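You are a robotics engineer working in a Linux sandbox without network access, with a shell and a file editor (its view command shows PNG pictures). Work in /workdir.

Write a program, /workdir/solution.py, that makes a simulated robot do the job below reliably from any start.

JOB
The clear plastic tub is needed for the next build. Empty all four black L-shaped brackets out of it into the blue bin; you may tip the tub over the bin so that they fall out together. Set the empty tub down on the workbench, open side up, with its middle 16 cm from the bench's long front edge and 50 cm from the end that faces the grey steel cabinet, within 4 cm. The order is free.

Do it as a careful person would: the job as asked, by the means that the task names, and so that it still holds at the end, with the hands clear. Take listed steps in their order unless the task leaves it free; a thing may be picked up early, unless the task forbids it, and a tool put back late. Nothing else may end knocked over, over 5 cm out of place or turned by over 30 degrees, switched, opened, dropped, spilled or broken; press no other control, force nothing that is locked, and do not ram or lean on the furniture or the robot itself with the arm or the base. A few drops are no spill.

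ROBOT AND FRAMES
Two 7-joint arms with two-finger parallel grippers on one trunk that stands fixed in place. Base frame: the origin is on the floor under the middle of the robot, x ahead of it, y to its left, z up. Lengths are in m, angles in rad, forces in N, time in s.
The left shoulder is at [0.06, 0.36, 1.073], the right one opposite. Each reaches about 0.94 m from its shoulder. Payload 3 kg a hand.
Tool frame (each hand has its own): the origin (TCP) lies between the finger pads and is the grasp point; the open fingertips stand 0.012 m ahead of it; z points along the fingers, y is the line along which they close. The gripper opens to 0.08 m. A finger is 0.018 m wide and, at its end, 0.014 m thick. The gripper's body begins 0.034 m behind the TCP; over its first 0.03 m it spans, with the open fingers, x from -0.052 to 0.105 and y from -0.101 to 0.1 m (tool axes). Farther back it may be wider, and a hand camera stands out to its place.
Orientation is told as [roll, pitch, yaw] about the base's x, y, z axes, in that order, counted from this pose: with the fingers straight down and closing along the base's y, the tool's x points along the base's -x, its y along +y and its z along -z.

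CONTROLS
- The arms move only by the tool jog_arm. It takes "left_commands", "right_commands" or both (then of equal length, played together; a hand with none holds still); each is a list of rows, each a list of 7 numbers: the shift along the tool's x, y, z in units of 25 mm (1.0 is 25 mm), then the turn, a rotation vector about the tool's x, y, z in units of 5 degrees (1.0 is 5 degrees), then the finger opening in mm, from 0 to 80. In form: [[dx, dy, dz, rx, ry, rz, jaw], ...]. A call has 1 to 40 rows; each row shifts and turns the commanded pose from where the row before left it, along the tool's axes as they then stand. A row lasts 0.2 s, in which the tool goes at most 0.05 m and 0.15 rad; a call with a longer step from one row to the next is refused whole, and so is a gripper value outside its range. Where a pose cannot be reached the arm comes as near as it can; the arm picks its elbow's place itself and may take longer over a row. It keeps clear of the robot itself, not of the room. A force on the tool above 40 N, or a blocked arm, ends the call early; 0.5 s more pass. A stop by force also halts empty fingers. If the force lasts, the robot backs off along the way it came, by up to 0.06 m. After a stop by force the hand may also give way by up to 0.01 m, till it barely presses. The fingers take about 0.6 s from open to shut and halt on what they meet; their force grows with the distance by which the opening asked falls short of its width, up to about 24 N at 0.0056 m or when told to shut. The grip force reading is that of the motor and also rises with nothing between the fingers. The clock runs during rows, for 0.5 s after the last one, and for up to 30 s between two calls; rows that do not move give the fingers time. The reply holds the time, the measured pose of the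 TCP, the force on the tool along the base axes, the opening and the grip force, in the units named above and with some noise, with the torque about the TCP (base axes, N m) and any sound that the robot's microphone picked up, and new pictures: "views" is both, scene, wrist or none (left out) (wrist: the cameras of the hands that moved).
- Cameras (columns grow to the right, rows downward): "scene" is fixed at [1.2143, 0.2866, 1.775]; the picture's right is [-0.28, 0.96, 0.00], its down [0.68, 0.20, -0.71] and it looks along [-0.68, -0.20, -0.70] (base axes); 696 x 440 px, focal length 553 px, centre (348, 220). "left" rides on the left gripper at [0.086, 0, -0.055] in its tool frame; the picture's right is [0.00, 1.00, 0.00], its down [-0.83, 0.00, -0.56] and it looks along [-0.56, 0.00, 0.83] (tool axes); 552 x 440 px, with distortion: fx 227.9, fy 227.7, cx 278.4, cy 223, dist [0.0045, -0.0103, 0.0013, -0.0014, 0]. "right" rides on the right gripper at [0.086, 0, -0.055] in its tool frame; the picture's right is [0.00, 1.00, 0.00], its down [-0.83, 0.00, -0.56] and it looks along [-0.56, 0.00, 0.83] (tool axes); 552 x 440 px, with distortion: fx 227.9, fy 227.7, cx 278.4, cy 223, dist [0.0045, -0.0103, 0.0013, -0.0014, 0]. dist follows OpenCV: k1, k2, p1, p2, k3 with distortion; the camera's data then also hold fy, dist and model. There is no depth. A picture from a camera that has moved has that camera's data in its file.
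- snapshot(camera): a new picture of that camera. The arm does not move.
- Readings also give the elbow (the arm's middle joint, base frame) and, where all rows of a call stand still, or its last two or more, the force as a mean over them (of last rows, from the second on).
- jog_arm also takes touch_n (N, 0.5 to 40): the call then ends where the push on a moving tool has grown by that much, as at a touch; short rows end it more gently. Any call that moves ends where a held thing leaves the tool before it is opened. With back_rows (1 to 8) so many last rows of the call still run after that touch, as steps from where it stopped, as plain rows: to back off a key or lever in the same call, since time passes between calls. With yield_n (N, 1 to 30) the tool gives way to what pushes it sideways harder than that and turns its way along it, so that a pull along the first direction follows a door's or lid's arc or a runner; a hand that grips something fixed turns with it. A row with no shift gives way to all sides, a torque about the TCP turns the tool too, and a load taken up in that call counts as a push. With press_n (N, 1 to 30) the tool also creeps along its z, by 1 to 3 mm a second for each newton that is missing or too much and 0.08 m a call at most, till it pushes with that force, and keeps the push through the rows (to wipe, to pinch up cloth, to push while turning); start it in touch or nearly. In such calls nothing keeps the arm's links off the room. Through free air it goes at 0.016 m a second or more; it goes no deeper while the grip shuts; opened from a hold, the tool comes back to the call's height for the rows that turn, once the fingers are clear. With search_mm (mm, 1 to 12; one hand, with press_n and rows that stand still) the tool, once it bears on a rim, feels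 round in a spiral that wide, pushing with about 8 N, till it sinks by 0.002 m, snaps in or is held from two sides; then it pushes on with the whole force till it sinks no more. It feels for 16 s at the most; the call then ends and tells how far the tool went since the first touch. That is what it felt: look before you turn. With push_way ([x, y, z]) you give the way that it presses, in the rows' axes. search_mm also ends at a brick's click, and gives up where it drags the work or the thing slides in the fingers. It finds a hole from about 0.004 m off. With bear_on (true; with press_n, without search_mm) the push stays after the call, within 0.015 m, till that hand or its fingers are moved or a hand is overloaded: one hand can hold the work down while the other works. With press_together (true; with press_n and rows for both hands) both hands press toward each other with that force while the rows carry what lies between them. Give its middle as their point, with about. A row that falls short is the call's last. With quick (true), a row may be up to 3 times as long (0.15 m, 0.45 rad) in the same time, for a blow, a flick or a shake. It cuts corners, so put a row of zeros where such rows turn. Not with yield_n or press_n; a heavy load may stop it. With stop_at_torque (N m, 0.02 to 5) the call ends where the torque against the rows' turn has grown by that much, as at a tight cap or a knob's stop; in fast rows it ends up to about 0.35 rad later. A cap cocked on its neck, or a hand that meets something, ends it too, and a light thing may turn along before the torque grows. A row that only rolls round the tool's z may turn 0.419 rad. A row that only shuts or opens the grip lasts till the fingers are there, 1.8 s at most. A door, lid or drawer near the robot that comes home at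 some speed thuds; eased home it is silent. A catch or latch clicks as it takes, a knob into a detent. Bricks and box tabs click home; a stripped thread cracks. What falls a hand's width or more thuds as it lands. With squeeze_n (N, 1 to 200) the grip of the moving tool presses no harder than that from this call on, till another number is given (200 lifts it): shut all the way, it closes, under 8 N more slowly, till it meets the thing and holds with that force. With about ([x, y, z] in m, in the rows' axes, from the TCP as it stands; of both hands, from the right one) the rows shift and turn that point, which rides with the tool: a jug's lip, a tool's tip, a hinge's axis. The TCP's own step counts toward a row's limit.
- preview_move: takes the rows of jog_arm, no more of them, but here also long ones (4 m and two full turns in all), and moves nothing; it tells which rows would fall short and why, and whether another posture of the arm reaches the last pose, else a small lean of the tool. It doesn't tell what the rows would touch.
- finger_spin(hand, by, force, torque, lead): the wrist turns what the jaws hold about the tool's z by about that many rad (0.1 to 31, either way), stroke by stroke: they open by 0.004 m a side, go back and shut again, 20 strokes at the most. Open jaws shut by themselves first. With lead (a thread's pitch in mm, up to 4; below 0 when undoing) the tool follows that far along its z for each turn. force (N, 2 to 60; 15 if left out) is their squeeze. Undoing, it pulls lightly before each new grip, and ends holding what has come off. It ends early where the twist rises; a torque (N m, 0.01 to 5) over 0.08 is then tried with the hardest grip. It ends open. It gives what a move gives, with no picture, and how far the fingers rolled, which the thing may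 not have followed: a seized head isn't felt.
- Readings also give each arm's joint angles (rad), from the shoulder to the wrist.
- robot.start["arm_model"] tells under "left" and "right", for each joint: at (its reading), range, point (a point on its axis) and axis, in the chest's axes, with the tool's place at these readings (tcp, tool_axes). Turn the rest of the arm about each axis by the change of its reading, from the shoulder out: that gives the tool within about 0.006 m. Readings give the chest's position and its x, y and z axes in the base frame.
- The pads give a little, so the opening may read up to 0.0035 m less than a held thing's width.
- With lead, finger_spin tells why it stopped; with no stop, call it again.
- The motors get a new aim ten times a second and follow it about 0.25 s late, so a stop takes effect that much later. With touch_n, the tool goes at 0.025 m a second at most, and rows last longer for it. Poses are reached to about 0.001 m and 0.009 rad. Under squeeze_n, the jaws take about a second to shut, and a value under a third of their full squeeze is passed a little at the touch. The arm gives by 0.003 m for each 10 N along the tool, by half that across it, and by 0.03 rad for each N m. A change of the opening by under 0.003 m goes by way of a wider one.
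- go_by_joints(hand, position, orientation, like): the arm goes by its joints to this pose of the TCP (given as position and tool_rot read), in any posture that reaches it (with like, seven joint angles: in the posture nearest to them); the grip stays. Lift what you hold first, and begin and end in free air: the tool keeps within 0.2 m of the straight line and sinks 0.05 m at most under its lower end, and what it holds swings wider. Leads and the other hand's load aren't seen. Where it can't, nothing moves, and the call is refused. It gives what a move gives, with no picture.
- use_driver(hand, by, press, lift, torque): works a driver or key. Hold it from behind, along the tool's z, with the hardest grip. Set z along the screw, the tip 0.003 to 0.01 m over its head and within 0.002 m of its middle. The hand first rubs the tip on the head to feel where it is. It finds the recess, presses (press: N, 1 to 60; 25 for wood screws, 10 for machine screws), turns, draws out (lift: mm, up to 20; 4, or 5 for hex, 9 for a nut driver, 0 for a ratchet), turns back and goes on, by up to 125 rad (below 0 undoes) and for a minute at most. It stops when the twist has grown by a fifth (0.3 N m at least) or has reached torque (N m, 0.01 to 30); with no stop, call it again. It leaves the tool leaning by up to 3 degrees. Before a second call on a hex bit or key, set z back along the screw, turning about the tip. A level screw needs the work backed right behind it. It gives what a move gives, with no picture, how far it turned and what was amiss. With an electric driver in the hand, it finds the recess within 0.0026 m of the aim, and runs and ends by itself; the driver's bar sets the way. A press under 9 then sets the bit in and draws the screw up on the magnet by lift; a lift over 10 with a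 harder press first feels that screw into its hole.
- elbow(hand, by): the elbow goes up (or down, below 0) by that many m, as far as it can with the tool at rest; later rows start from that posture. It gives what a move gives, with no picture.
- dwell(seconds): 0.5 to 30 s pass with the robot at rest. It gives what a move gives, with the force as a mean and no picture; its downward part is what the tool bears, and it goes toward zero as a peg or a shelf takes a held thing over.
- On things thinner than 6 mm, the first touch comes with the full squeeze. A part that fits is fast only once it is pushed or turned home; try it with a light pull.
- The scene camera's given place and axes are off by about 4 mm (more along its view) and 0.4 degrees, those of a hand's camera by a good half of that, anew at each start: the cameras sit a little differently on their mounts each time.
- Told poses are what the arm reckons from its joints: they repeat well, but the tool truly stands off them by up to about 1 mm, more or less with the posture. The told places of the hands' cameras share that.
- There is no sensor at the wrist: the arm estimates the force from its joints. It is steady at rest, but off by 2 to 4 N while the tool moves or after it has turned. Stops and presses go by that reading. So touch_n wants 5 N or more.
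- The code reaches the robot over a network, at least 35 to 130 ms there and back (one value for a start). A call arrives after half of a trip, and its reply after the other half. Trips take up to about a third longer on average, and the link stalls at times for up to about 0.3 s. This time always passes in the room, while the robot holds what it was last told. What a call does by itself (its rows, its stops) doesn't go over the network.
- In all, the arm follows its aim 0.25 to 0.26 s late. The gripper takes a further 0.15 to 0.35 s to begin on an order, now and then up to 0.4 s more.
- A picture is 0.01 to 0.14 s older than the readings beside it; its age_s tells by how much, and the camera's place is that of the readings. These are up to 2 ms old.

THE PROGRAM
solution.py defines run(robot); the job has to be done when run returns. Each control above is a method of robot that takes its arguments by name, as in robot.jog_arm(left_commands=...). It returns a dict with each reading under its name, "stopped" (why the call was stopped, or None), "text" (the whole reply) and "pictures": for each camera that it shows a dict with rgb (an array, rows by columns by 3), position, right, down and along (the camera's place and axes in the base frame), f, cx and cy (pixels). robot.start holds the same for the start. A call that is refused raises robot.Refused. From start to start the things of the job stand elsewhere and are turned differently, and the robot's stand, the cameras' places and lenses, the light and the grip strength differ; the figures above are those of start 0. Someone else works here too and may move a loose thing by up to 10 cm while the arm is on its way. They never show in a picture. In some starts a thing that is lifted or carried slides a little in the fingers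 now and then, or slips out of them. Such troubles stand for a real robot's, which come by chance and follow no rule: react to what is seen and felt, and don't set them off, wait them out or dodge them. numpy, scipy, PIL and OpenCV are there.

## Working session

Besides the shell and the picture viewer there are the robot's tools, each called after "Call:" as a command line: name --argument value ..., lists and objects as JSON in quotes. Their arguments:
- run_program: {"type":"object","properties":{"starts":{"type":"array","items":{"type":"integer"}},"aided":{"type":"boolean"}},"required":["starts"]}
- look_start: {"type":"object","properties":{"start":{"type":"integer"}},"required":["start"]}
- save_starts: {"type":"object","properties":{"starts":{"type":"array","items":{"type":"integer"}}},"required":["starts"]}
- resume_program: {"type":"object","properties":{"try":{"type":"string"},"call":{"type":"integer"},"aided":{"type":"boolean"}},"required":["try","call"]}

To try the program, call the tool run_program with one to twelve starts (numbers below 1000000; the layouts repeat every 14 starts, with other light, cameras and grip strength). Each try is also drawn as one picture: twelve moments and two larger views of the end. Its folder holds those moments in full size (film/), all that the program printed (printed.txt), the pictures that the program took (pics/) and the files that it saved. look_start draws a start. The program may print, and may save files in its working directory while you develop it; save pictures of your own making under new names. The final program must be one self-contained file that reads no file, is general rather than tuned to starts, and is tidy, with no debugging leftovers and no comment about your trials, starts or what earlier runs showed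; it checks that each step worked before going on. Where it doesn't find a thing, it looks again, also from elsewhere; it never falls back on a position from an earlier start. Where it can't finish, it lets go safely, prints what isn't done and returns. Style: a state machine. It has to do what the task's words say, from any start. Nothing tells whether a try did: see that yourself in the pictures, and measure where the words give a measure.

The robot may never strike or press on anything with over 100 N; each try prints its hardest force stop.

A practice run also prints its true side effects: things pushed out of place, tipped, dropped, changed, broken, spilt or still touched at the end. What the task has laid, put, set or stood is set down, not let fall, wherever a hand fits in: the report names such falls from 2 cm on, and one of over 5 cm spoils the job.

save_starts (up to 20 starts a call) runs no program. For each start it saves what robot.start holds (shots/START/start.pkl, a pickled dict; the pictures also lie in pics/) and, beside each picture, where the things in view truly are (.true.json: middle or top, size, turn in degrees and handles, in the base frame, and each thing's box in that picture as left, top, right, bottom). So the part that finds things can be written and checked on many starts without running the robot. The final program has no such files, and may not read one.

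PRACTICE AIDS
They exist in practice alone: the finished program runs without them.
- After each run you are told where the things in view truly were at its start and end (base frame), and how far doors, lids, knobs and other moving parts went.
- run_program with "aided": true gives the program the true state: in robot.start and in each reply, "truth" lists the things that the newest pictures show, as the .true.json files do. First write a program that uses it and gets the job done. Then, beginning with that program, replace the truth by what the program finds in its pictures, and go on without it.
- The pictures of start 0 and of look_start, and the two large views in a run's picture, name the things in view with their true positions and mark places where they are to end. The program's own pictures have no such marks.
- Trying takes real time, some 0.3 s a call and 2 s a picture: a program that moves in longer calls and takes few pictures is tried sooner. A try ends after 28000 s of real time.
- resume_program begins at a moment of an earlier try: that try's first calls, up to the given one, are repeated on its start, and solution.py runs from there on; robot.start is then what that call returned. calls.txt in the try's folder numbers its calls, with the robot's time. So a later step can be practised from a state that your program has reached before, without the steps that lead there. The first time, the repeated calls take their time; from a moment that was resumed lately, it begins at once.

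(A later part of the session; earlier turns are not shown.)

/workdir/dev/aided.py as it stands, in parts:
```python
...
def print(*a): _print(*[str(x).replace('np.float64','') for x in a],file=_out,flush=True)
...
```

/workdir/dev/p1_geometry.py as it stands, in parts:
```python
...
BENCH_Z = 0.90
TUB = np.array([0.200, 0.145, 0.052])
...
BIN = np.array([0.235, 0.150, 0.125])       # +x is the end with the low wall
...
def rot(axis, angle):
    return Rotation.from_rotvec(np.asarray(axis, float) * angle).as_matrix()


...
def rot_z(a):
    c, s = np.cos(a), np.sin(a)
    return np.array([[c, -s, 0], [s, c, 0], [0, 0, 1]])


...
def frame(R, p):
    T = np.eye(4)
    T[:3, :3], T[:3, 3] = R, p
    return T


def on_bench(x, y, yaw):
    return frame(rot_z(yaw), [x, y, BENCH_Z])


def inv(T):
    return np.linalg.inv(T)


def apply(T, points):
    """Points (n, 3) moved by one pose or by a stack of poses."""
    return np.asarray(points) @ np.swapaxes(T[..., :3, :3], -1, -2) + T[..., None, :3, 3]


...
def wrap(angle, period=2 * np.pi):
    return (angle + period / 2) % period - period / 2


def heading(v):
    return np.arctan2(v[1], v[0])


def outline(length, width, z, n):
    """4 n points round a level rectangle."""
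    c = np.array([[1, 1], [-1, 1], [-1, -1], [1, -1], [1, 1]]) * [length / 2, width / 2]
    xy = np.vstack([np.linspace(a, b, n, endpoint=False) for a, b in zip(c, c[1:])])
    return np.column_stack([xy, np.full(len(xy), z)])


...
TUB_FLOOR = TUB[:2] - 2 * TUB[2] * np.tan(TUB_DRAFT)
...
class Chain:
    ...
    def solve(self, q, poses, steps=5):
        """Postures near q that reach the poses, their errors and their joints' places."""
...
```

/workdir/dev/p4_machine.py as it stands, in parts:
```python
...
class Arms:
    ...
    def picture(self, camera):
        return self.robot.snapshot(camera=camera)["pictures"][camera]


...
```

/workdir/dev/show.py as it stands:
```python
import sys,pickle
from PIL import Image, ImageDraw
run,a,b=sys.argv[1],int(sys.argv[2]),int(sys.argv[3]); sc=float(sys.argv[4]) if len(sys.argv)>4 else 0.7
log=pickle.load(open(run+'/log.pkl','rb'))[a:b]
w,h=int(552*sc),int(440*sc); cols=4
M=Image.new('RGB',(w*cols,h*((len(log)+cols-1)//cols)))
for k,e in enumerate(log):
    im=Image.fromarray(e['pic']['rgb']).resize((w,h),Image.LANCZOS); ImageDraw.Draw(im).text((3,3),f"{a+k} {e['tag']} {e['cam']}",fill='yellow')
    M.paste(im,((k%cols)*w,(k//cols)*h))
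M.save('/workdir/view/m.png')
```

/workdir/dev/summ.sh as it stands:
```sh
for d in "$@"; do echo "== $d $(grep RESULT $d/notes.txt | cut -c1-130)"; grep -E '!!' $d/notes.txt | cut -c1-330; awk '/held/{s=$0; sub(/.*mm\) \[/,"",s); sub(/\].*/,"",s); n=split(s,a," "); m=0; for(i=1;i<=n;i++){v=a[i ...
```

```bash
cd /workdir; sed -n 8,30p runs/008_start19/notes.txt | cut -c1-130 | grep -v grasps; python3 - <<'EOF'
import pickle
log=pickle.load(open('runs/008_start19/log.pkl','rb')); print([(i,e['tag'],e['cam'][0]) for i,e in enumerate(log)])
EOF
python3 dev/show.py runs/008_start19 13 29 0.66
```

```text
q [-0.358  0.571  0.454  1.815  1.716  1.857 -1.452]
  held untip t 39.9 off(tool,mm) [-1. -0.  2.] fresh True tilt 1 exp 0 w 0.0027
place left 0 of 102 score 5.84 [ 0.665 -0.197] goal [ 0.71 -0.27] cpu 0.3
  held over t 43.8 off(tool,mm) [-0. -1.  1.] fresh True tilt 2 exp 0 w 0.0027
  held low t 45.7 off(tool,mm) [-1. -1.  1.] fresh True tilt 1 exp 0 w 0.0027
touch True 0.0017
  !! TUB MOVED down [ 0.665 -0.198] [0.652, -0.276, 0.926] -18.0
  !! TUB MOVED hover [ 0.652 -0.276] [0.643, -0.282, 0.926] -25.0
closed 0.0027
  held lift t 77.3 off(tool,mm) [-1.  1.  2.] fresh True tilt 2 exp 0 w 0.0027
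place right 0 of 13 score 3.94 [ 0.71 -0.27] goal [ 0.71 -0.27] cpu 0.0
  held over t 81.0 off(tool,mm) [-1.  1.  8.] fresh True tilt 1 exp 0 w 0.0029
  held low t 82.9 off(tool,mm) [-1.  1.  8.] fresh True tilt 2 exp 0 w 0.0027
touch True 0.0069
RESULT miss 0.001 [[0.064, -0.029, 0.017], [-0.013, 0.003, 0.012], [-0.057, -0.029, 0.017], [0.058, 0.004, 0.019]]
[(0, 'end', 'r'), (1, 'survey', 'l'), (2, 'survey', 'r'), (3, 'survey', 's'), (4, 'hover', 'l'), (5, 'down', 'l'), (6, 'lift', 'l'), (7, 'carry', 'l'), (8, 'carry', 'r'), (9, 'tip60', 'l'), (10, 'tip125', 'l'), (11, 'untip', 'l'), (12, 'over', 'l'), (13, 'low', 'l'), (14, 'set', 'l'), (15, 'hover', 'r'), (16, 'down', 'r'), (17, 'hover', 'r'), (18, 'hover', 'r'), (19, 'down', 'r'), (20, 'lift', 'r'), (21, 'over', 'r'), (22, 'low', 'r'), (23, 'set', 'r'), (24, 'bin', 'r'), (25, 'final', 'l'), (26, 'final', 'r'), (27, 'final', 's')]
```

View /workdir/view/m.png

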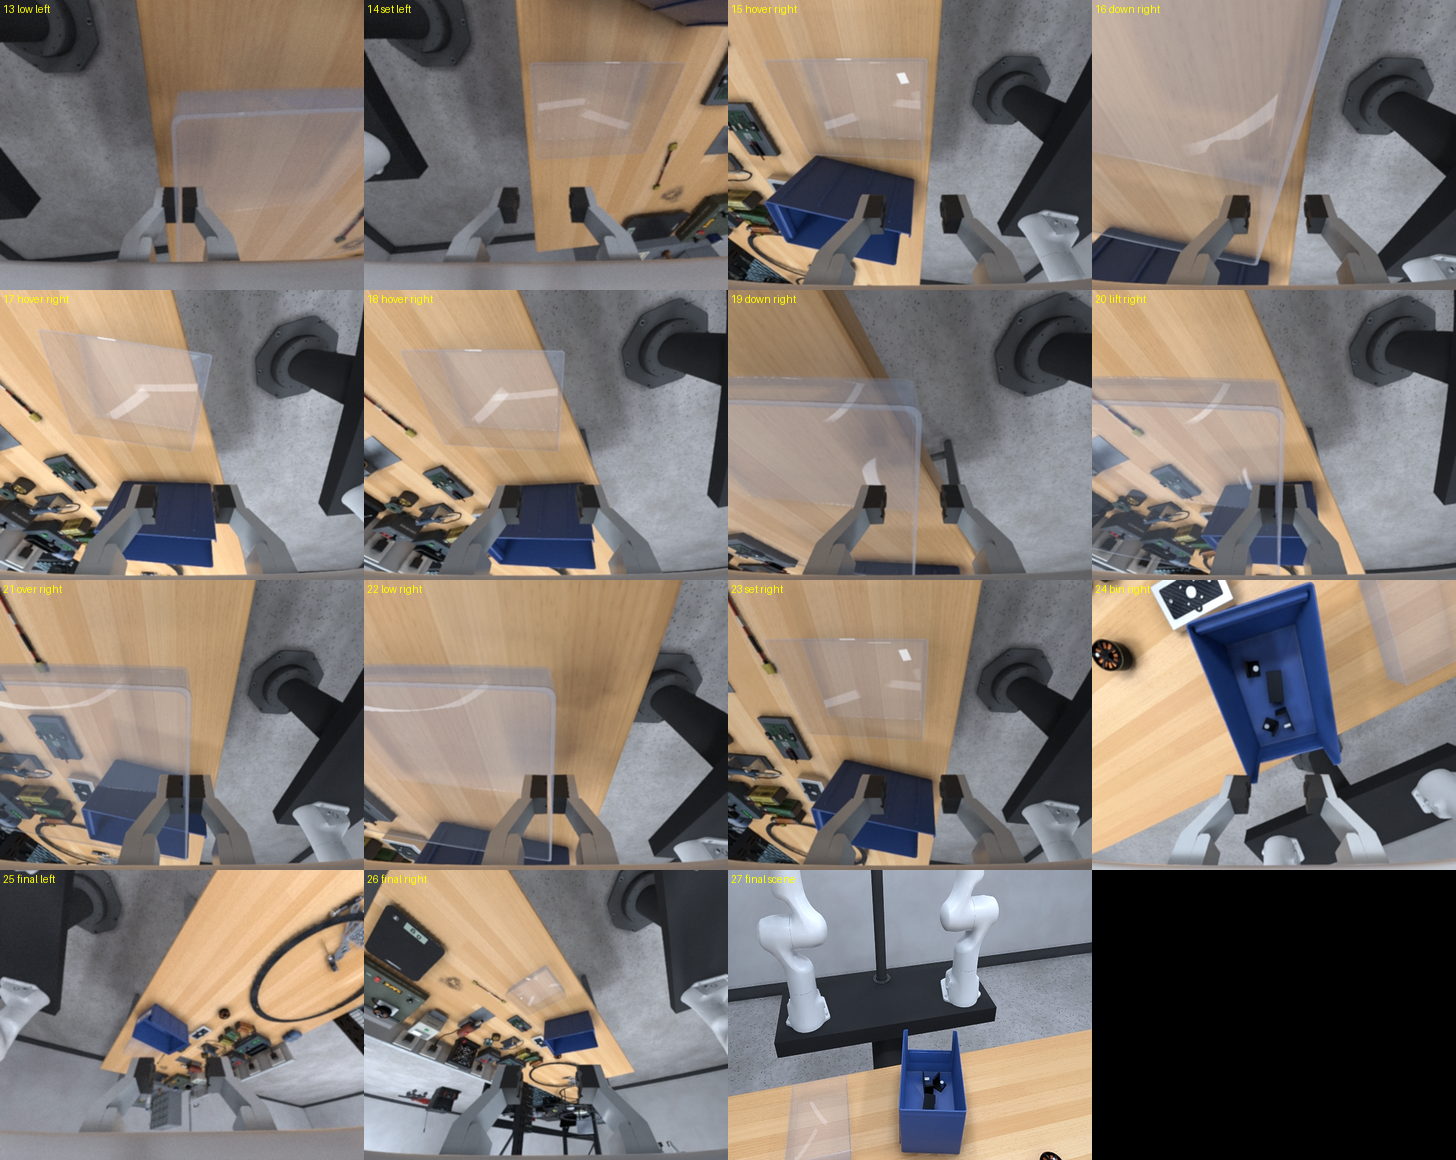

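```bash
cd /workdir; cat > dev/data.py <<'EOF'
import pickle,glob,re
def logs(pat='/workdir/runs/00[78]_*'):
    for d in sorted(glob.glob(pat)):
        try: yield d.split('/')[-1], pickle.load(open(d+'/log.pkl','rb'))
        except FileNotFoundError: pass
EOF
cd dev; python3 - <<'EOF'
from data import *
import numpy as np, cv2
L=dict(logs()); names=list(L)
tiles=[]
for k,tag in enumerate(['survey','survey','survey','hover','hover','set','set','down','down','lift','over','bin']):
    log=L[names[(k*7+1)%len(names)]]; es=[e for e in log if e['tag']==tag and e['cam']!='scene'] or [log[1]]
    im=cv2.GaussianBlur(es[0]['pic']['rgb'].astype(np.float32),(0,0),1.0)
    c=np.log((im[...,0]+10)/(im[...,2]+10)); cw=np.median(c[c>0.4])
    print(tag,round(float(cw),2),end='; ')
    v=np.clip((c/cw+0.3)/1.6,0,1)
    tiles.append(cv2.resize(cv2.applyColorMap((v*255).astype(np.uint8),cv2.COLORMAP_TURBO),(368,293)))
cv2.imwrite('../view/m.png',np.vstack([np.hstack(tiles[i:i+4]) for i in range(0,12,4)]))
EOF
```

```text
survey 0.51; survey 0.6; survey 0.53; hover 0.61; hover 0.48; set 0.56; set 0.52; down 0.52; down 0.47; lift 0.6; over 0.59; bin 0.45; 
```

View /workdir/view/m.png

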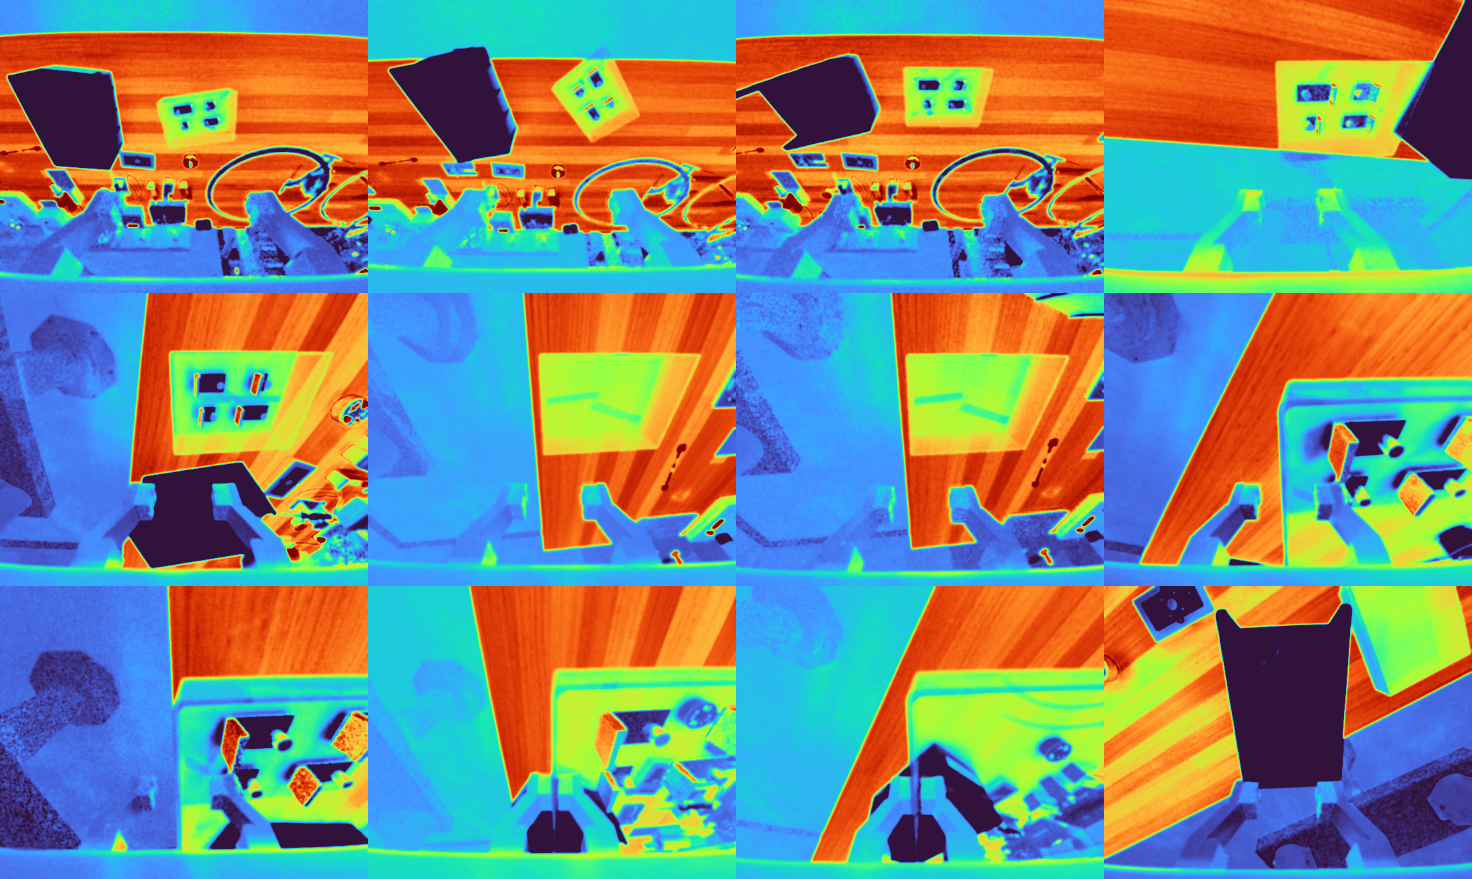

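```bash
cd /workdir/dev && cat > p3_vision.py <<'EOF'


# ---------------------------------------------------------------- vision

class View:
    """A picture with its camera.

    `warm` is 1 on the wood, about 0.5 on wood behind the clear tub, 0 on grey and below 0 on the bin.
    `light` is the brightness, 1 on the wood. `clear` is 0 where the camera's own hand is in the way."""

    def __init__(self, picture, tool=None, jaw=0.08):
        self.eye = np.array(picture["position"], float)
        self.axes = np.array([picture[k] for k in ("right", "down", "along")], float)
        self.f = np.array([picture["f"], picture.get("fy", picture["f"])])
        self.centre = np.array([picture["cx"], picture["cy"]]) - 0.5
        self.dist = picture.get("dist", np.zeros(5))
        rgb = cv2.GaussianBlur(picture["rgb"].astype(np.float32), (0, 0), 0.8)
        self.clear = np.ones(rgb.shape[:2], np.float32)
        if tool is not None:
            for s in (1, -1):
                finger = [[x, s * (jaw / 2 + y), z] for x in (-0.014, 0.014)
                          for y, z in ((-0.004, 0.015), (0.019, 0.015), (-0.004, -0.02), (0.004, -0.04), (0.042, -0.04))]
                self.clear[self.cover(apply(tool, finger))] = 0
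            self.clear[int(0.87 * len(rgb)):] = 0
        tint = np.log((rgb[..., 0] + 10) / (rgb[..., 2] + 10))
        seen = tint[self.clear > 0]
        neutral = seen[np.abs(seen) < 0.18]
        tint -= np.median(neutral) if len(neutral) > 2000 else 0
        light = rgb.sum(axis=2)
        lit = (self.clear > 0) & (light >= np.percentile(light, 30))
        wood = lit & (tint >= min(0.7 * np.percentile(tint[lit], 98), tint[lit].max()))
        self.warm = tint / max(np.median(tint[wood]), 0.3)
        self.light = light / np.median(light[wood])

    def project(self, points):
        c = (np.asarray(points) - self.eye) @ self.axes.T
        xy = c[..., :2] / np.maximum(c[..., 2:], 1e-4)
        x, y = xy[..., 0], xy[..., 1]
        r2 = np.minimum(x * x + y * y, 3.0)
        k1, k2, p1, p2, k3 = self.dist
        bend = np.stack([2 * p1 * x * y + p2 * (r2 + 2 * x * x), p1 * (r2 + 2 * y * y) + 2 * p2 * x * y], axis=-1)
        xy = xy * (1 + r2 * (k1 + r2 * (k2 + r2 * k3)))[..., None] + np.clip(bend, -0.05, 0.05)
        return np.clip(xy * self.f + self.centre, -5000, 5000)

    def sample(self, points, *layers):
        """The layers' values where the points show; 0 outside the picture."""
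        pixels = np.moveaxis(self.project(points)[..., ::-1], -1, 0)
        return [ndimage.map_coordinates(layer, pixels, order=1) for layer in layers]

    def cover(self, points):
        """Mask of the pixels within the outline of the points."""
        mask = np.zeros(self.clear.shape, np.uint8)
        cv2.fillConvexPoly(mask, cv2.convexHull(np.round(self.project(points)).astype(np.int32)), 1)
        return mask > 0


class Shape:
    """A box with sloping sides, and the test by which its outline shows in a picture."""

    def __init__(self, top, foot, height, contrast):
        self.contrast = contrast
        low, high = outline(*foot, 0, 1), outline(*top, height, 1)
        self.corners = np.vstack([low, high])
        after = [1, 2, 3, 0]
        walls = np.cross(low[after] - low, high - low)
        walls /= np.linalg.norm(walls, axis=1)[:, None]
        up = np.array([0, 0, 1.0])
        edges = [e for i, j in enumerate(after) for e in ((high[i], high[j], walls[i], up, 22),
                                                          (low[i], low[j], walls[i], -up, 22),
                                                          (low[j], high[j], walls[i], walls[j], 4))]
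        rows = [(a + s * (b - a), (b - a) / np.linalg.norm(b - a), n1, n2)
                for a, b, n1, n2, count in edges for s in np.linspace(0.08, 0.92, count)]
        self.points, self.along, self.face1, self.face2 = map(np.array, zip(*rows))

    def silhouette(self, T, view):
        """Points on the outline as the view sees it, and the way outward from each."""
        ray = self.points - apply(inv(T), [view.eye])
        on = ((ray * self.face1).sum(axis=1) < 0) != ((ray * self.face2).sum(axis=1) < 0)
        out = np.cross(ray[on], self.along[on])
        out *= (np.sign((out * (self.face1 + self.face2)[on]).sum(axis=1)) / np.linalg.norm(out, axis=1))[:, None]
        return apply(T, self.points[on]), out @ T[:3, :3].T

    def measure(self, T, view, reach):
        """For each outline point: place, way outward, offset (m) of the edge found, its pixel size,
        whether an edge was found and whether one should show there."""
        points, out = self.silhouette(T, view)
        pixel = np.maximum((points - view.eye) @ view.axes[2], 0.01) / view.f[0]
        offsets = np.linspace(-1, 1, 41) * np.maximum(reach, 3 * pixel)[:, None]
        gap = np.maximum(2 * pixel, reach / 20)[:, None]
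        inner, outer = (view.sample(points[:, None] + (offsets + s * gap)[..., None] * out[:, None],
                                    view.warm, view.light, view.clear) for s in (-1, 1))
        strength, shows = self.contrast(inner, outer)
        shows &= (inner[2] > 0.99) & (outer[2] > 0.99)
        strength = np.where(shows, strength, 0) * (1 - 0.3 * np.linspace(-1, 1, 41) ** 2)
        peak = strength.argmax(axis=1)[:, None]
        near = np.abs(offsets - np.take_along_axis(offsets, peak, 1)) <= gap
        weight = near * np.maximum(strength - 0.6 * strength.max(axis=1, keepdims=True), 0) + 1e-9
        offset = (weight * offsets).sum(axis=1) / weight.sum(axis=1)
        return points, out, offset, pixel, strength.max(axis=1) > 0, shows[:, 30]

    def fit(self, T, views, freedom, reaches=(0.025, 0.02, 0.012, 0.006, 0.003, 0.003)):
        """The pose near T whose outline suits the views, its support and its share of agreement.

        `freedom` holds the motions (shift, turn about T's origin) allowed, each of its likely size."""
        origin, start, amount = T[:3, 3].copy(), T, np.zeros(len(freedom))
        for reach in reaches:
            points, out, offset, pixel, found, _ = map(np.concatenate, zip(*(self.measure(T, v, reach) for v in views)))
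            J = np.hstack([out, np.cross(points - origin, out)]) @ freedom.T
            noise = np.hypot(pixel, 0.001)
            step = np.zeros(len(freedom))
            for spread in (reach, reach / 2, reach / 4, reach / 4):
                weight = found / (1 + ((offset - J @ step) / np.maximum(spread, 1.5 * noise)) ** 2) ** 2 / (3 * noise) ** 2
                step = np.linalg.solve(J.T @ (J * weight[:, None]) + np.eye(len(step)), J.T @ (weight * offset) - amount)
            amount += step
            motion = amount @ freedom
            R = rot(motion[3:], 1)
            T = frame(R @ start[:3, :3], origin + motion[:3])
        return (T, *self.agreement(T, views))

    def agreement(self, T, views):
        """How many outline points show their edge, and what share that is of those that should."""
        _, _, offset, pixel, found, due = map(np.concatenate, zip(*(self.measure(T, v, 0.005) for v in views)))
        hits = found & (np.abs(offset) < np.maximum(0.0035, 1.6 * pixel))
        return int(hits.sum()), hits.sum() / max((hits | due).sum(), 1)


def clear_on_wood(inner, outer):
    step = outer[0] - inner[0]
    good = (step > 0.15) & (inner[0] > 0.08) & (inner[1] > 0.5)
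    return np.where(good, np.sqrt(np.abs(step)), 0), (outer[0] > 0.62) & (outer[1] > 0.4) & (inner[0] > -0.2)


def blue_on_anything(inner, outer):
    step = np.clip(outer[0], -1, 0.6) - np.clip(inner[0], -1, 0.6)
    good = (step > 0.45) & (inner[0] < -0.15) & (outer[0] > -0.35)
    return np.where(good, np.sqrt(np.abs(step)), 0), np.ones(step.shape, bool)


TUB_SHAPE = Shape(TUB[:2], TUB_FLOOR, TUB[2], clear_on_wood)
BIN_SHAPE = Shape(BIN[:2], BIN[:2] - 0.008, BIN[2], blue_on_anything)
SLIDING = np.array([[0.03, 0, 0, 0, 0, 0], [0, 0.03, 0, 0, 0, 0], [0, 0, 0, 0, 0, 0.3]])
CELL = 0.004


def level_grid(z, cell=CELL):
    """Points of a level plane before the robot; rows go along x, columns along y."""
    x, y = np.meshgrid(np.arange(0.3, 1.15, cell), np.arange(-1.1, 0.9, cell), indexing="ij")
    return np.stack([x, y, np.full_like(x, z)], axis=-1)


def fit_line(u, v):
    """Slope and offset of the line v(u) that most points lie on, and how many do."""
    best = np.zeros(len(u), bool)
    for slope in np.linspace(-0.2, 0.2, 41):
        rest = v - slope * u
        close = np.abs(rest[:, None] - rest) < 0.004
        best = max(best, close[close.sum(axis=1).argmax()], key=np.sum)
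    return (*np.polyfit(u[best], v[best], 1), best.sum())


def find_bench(view):
    """The frame of the bench's front corner at the cabinet's end (the robot's right), or None."""
    cell = 0.002
    grid = level_grid(BENCH_Z, cell)
    warm, light, clear = view.sample(grid, view.warm, view.light, view.clear)
    labels, count = ndimage.label(ndimage.binary_opening((warm > 0.5) & (light > 0.3) & (clear > 0.99), iterations=2))
    if not count:
        return None
    wood = labels == 1 + np.bincount(labels.ravel())[1:].argmax()
    edges = []
    for axis in (0, 1):
        top, seen, place = (np.moveaxis(a, axis, 0) for a in (wood, clear > 0.99, grid))
        first, line = top.argmax(axis=0), np.arange(top.shape[1])
        true_edge = (first > 6) & seen[first - 6, line]
        points = place[first, line][true_edge]
        if len(points) < 60:
            return None
        edges.append(fit_line(points[:, 1 - axis], points[:, axis] - cell / 2))
    (a, x0, front_count), (b, y0, end_count) = edges
    if front_count < 90 or end_count < 50 or abs(a + b) > 0.06:
        return None
    x = (x0 + a * y0) / (1 - a * b)
    return on_bench(x, y0 + b * x, -np.arctan(a))


def box_candidates(grid, evidence, size, count):
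    """The likeliest (x, y, yaw) for a rectangle that has positive evidence in it and negative round it."""
    span = np.arange(-45, 46) * CELL
    u, v = np.meshgrid(span, span, indexing="ij")
    yaws = np.radians(np.arange(0, 180, 7.5))
    scores = []
    for yaw in yaws:
        out = np.maximum(np.abs(u * np.cos(yaw) + v * np.sin(yaw)) - size[0] / 2,
                         np.abs(v * np.cos(yaw) - u * np.sin(yaw)) - size[1] / 2)
        inside, ring = out < 0, (out > 0.012) & (out < 0.04)
        kernel = inside / inside.sum() - ring / ring.sum()
        scores.append(cv2.filter2D(evidence.astype(np.float32), -1, kernel.astype(np.float32)))
    scores = np.array(scores)
    found = []
    for _ in range(count):
        k, i, j = np.unravel_index(scores.argmax(), scores.shape)
        found.append((*grid[i, j, :2], yaws[k]))
        similar = np.abs(wrap(yaws - yaws[k], np.pi)) < 0.4
        scores[similar, max(i - 8, 0):i + 9, max(j - 8, 0):j + 9] = -np.inf
    return found


def mean_evidence(grid, views, judge):
    total, count = np.zeros((2, *grid.shape[:2]))
    for view in views:
        warm, light, clear = view.sample(grid, view.warm, view.light, view.clear)
        total += (clear > 0.99) * judge(warm, light)
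        count += clear > 0.99
    return total / np.maximum(count, 1)


def find_bin(views, last=None):
    """The bin's pose, or None."""
    if last is not None:
        T, support, share = BIN_SHAPE.fit(last, views, SLIDING, (0.012, 0.006, 0.003))
        if support >= 40 and share > 0.55:
            return T
    grid = level_grid(BENCH_Z + BIN[2] / 2)
    evidence = mean_evidence(grid, views, lambda warm, light: np.where((warm < -0.5) & (light > 0.12), 1, -1))
    fits = [BIN_SHAPE.fit(on_bench(*c), views, SLIDING, (0.04, 0.03, 0.02, 0.012, 0.006, 0.003))
            for c in box_candidates(grid, evidence, BIN, 6)]
    T, support, share = max(fits, key=lambda fit: fit[1])
    if support < 40 or share < 0.45:
        return None

    # The low end is the one that is not blue all over: it has the gap and the label.
    face = np.array([[BIN[0] / 2, y, z] for y in np.linspace(-0.045, 0.045, 9) for z in np.linspace(0.03, 0.11, 9)])
    turned = T @ frame(rot_z(np.pi), np.zeros(3))
    gaps = [sum(((warm > 0.1) & (clear > 0.99)).sum() for warm, clear in
                (v.sample(apply(end, face), v.warm, v.clear) for v in views)) for end in (T, turned)]
    return T if gaps[0] >= gaps[1] else turned


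def find_tub(views, last=None):
    """The pose of the tub as it stands on the bench, or None."""
    if last is not None:
        T, support, share = TUB_SHAPE.fit(last, views, SLIDING)
        if support >= 45 and share > 0.8:
            return T
    grid = level_grid(BENCH_Z + TUB[2] / 2)
    evidence = mean_evidence(grid, views, lambda warm, light: (light > 0.45) * (
        1.0 * ((warm > 0.2) & (warm < 0.75)) - (warm > 0.82)))
    fits = [TUB_SHAPE.fit(on_bench(*c), views, SLIDING) for c in box_candidates(grid, evidence, TUB, 8)]
    T, support, share = max(fits, key=lambda fit: fit[1] * fit[2])
    return T if support >= 36 and share > 0.7 else None
EOF
cat > load.py <<'EOF'
for _f in ['p1_geometry.py','p2_planning.py','p3_vision.py']: exec(open('/workdir/dev/'+_f).read())
from data import logs
import pickle,json,time,sys
def view_of(e): return View(e['pic']) if e['cam']=='scene' else View(e['pic'],e['pose'][e['cam']],e['width'][e['cam']])
def true_pose(e,name):
    t=e['truth'][name]; return on_bench(*t['centre'][:2],np.radians(t['yaw']-(90 if 'bin' in name else 0)))
def err(T,G,per):
    if T is None: return None
    d=(T-G)[:2,3]; return np.array([d[0]*1000,d[1]*1000,np.degrees(wrap(heading(T[:3,0])-heading(G[:3,0]),per))])
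def draw(e,items,scale=1):
    v=view_of(e); im=cv2.resize(np.ascontiguousarray(e['pic']['rgb'][...,::-1]),None,fx=scale,fy=scale)
    for shape,T in items:
        if T is None: continue
        p,out,off,pix,found,due=shape.measure(T,v,0.005); hit=found&(np.abs(off)<np.maximum(0.0035,1.6*pix))
        for uv,h,d in zip(v.project(p),hit,due): cv2.circle(im,tuple(np.round((uv+.5)*scale).astype(int).tolist()),1,(0,255,0) if h else (0,0,255) if d else (255,255,0),-1)
    return im
def sheet(ims,cols=3,size=(552,440)):
    ims=[cv2.resize(i,size) for i in ims]; ims+=[ims[0]*0]*(-len(ims)%cols)
    cv2.imwrite('/workdir/view/m.png',np.vstack([np.hstack(ims[i:i+cols]) for i in range(0,len(ims),cols)]))
EOF
cat > ev1.py <<'EOF'
exec(open('load.py').read())
res={}; bad=[]
def rec(key,name,x,e,items):
    res.setdefault(key,[]).append(x)
    if x is None or np.abs(x[:2]).max()>7 or abs(x[2])>2.5: print('BAD',key,name,None if x is None else np.round(x,1)); bad.append(draw(e,items))
t0=time.time()
for name,log in logs(sys.argv[1] if len(sys.argv)>1 else '/workdir/runs/00[78]_*'):
    sv=[e for e in log if e['tag']=='survey']; V=[view_of(e) for e in sv]
    T=find_bin(V[:2]); rec('bin',name,err(T,true_pose(sv[-1],'parts bin'),2*np.pi),sv[0],[(BIN_SHAPE,T)])
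    T=find_tub(V[:1]); rec('tub',name,err(T,true_pose(sv[-1],'clear parts tub'),np.pi),sv[0],[(TUB_SHAPE,T)])
    for e in log:
        if e['tag'] in('hover','set'):
            T=find_tub([view_of(e)]); rec(e['tag'],name,err(T,true_pose(e,'clear parts tub'),np.pi),e,[(TUB_SHAPE,T if T is not None else true_pose(e,'clear parts tub'))])
for k,v in res.items():
    a=np.array([x for x in v if x is not None]); print(k,len(v),len(a),'mean',np.round(a.mean(0),1),'sd',np.round(a.std(0),1),'max',np.round(np.abs(a).max(0),1))
print(time.time()-t0)
if bad: sheet(bad[:6])
EOF
python3 ev1.py
```

```text
BAD bin 007_start4 None
BAD hover 007_start5 [36.8 25.6 89.7]
BAD set 007_start5 None
BAD bin 008_start14 None
BAD hover 008_start14 None
BAD set 008_start14 None
BAD hover 008_start14 [ 1.8  6.4 -2.7]
BAD hover 008_start15 None
BAD hover 008_start17 None
BAD bin 008_start18 [ 9.3  0.7 -3. ]
BAD hover 008_start19 [-7.7 -1.5  0.4]
BAD hover 008_start19 [-29.3  25.8 -89.4]
BAD hover 008_start19 None
BAD set 008_start20 [34.9  0.6  0.2]
bin 20 18 mean [ 2.7 -0.6 -0.3] sd [2.8 2.9 0.8] max [9.3 6.4 3. ]
tub 20 20 mean [ 2.1  0.3 -0.2] sd [2.4 2.  0.7] max [6.3 6.2 2.2]
hover 41 37 mean [ 0.3  1.7 -0.1] sd [ 8.2  6.1 20.8] max [36.8 25.8 89.7]
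set 38 36 mean [0.6 0.2 0. ] sd [6.1 1.9 0.3] max [34.9  4.1  0.8]
31.98583483695984
```

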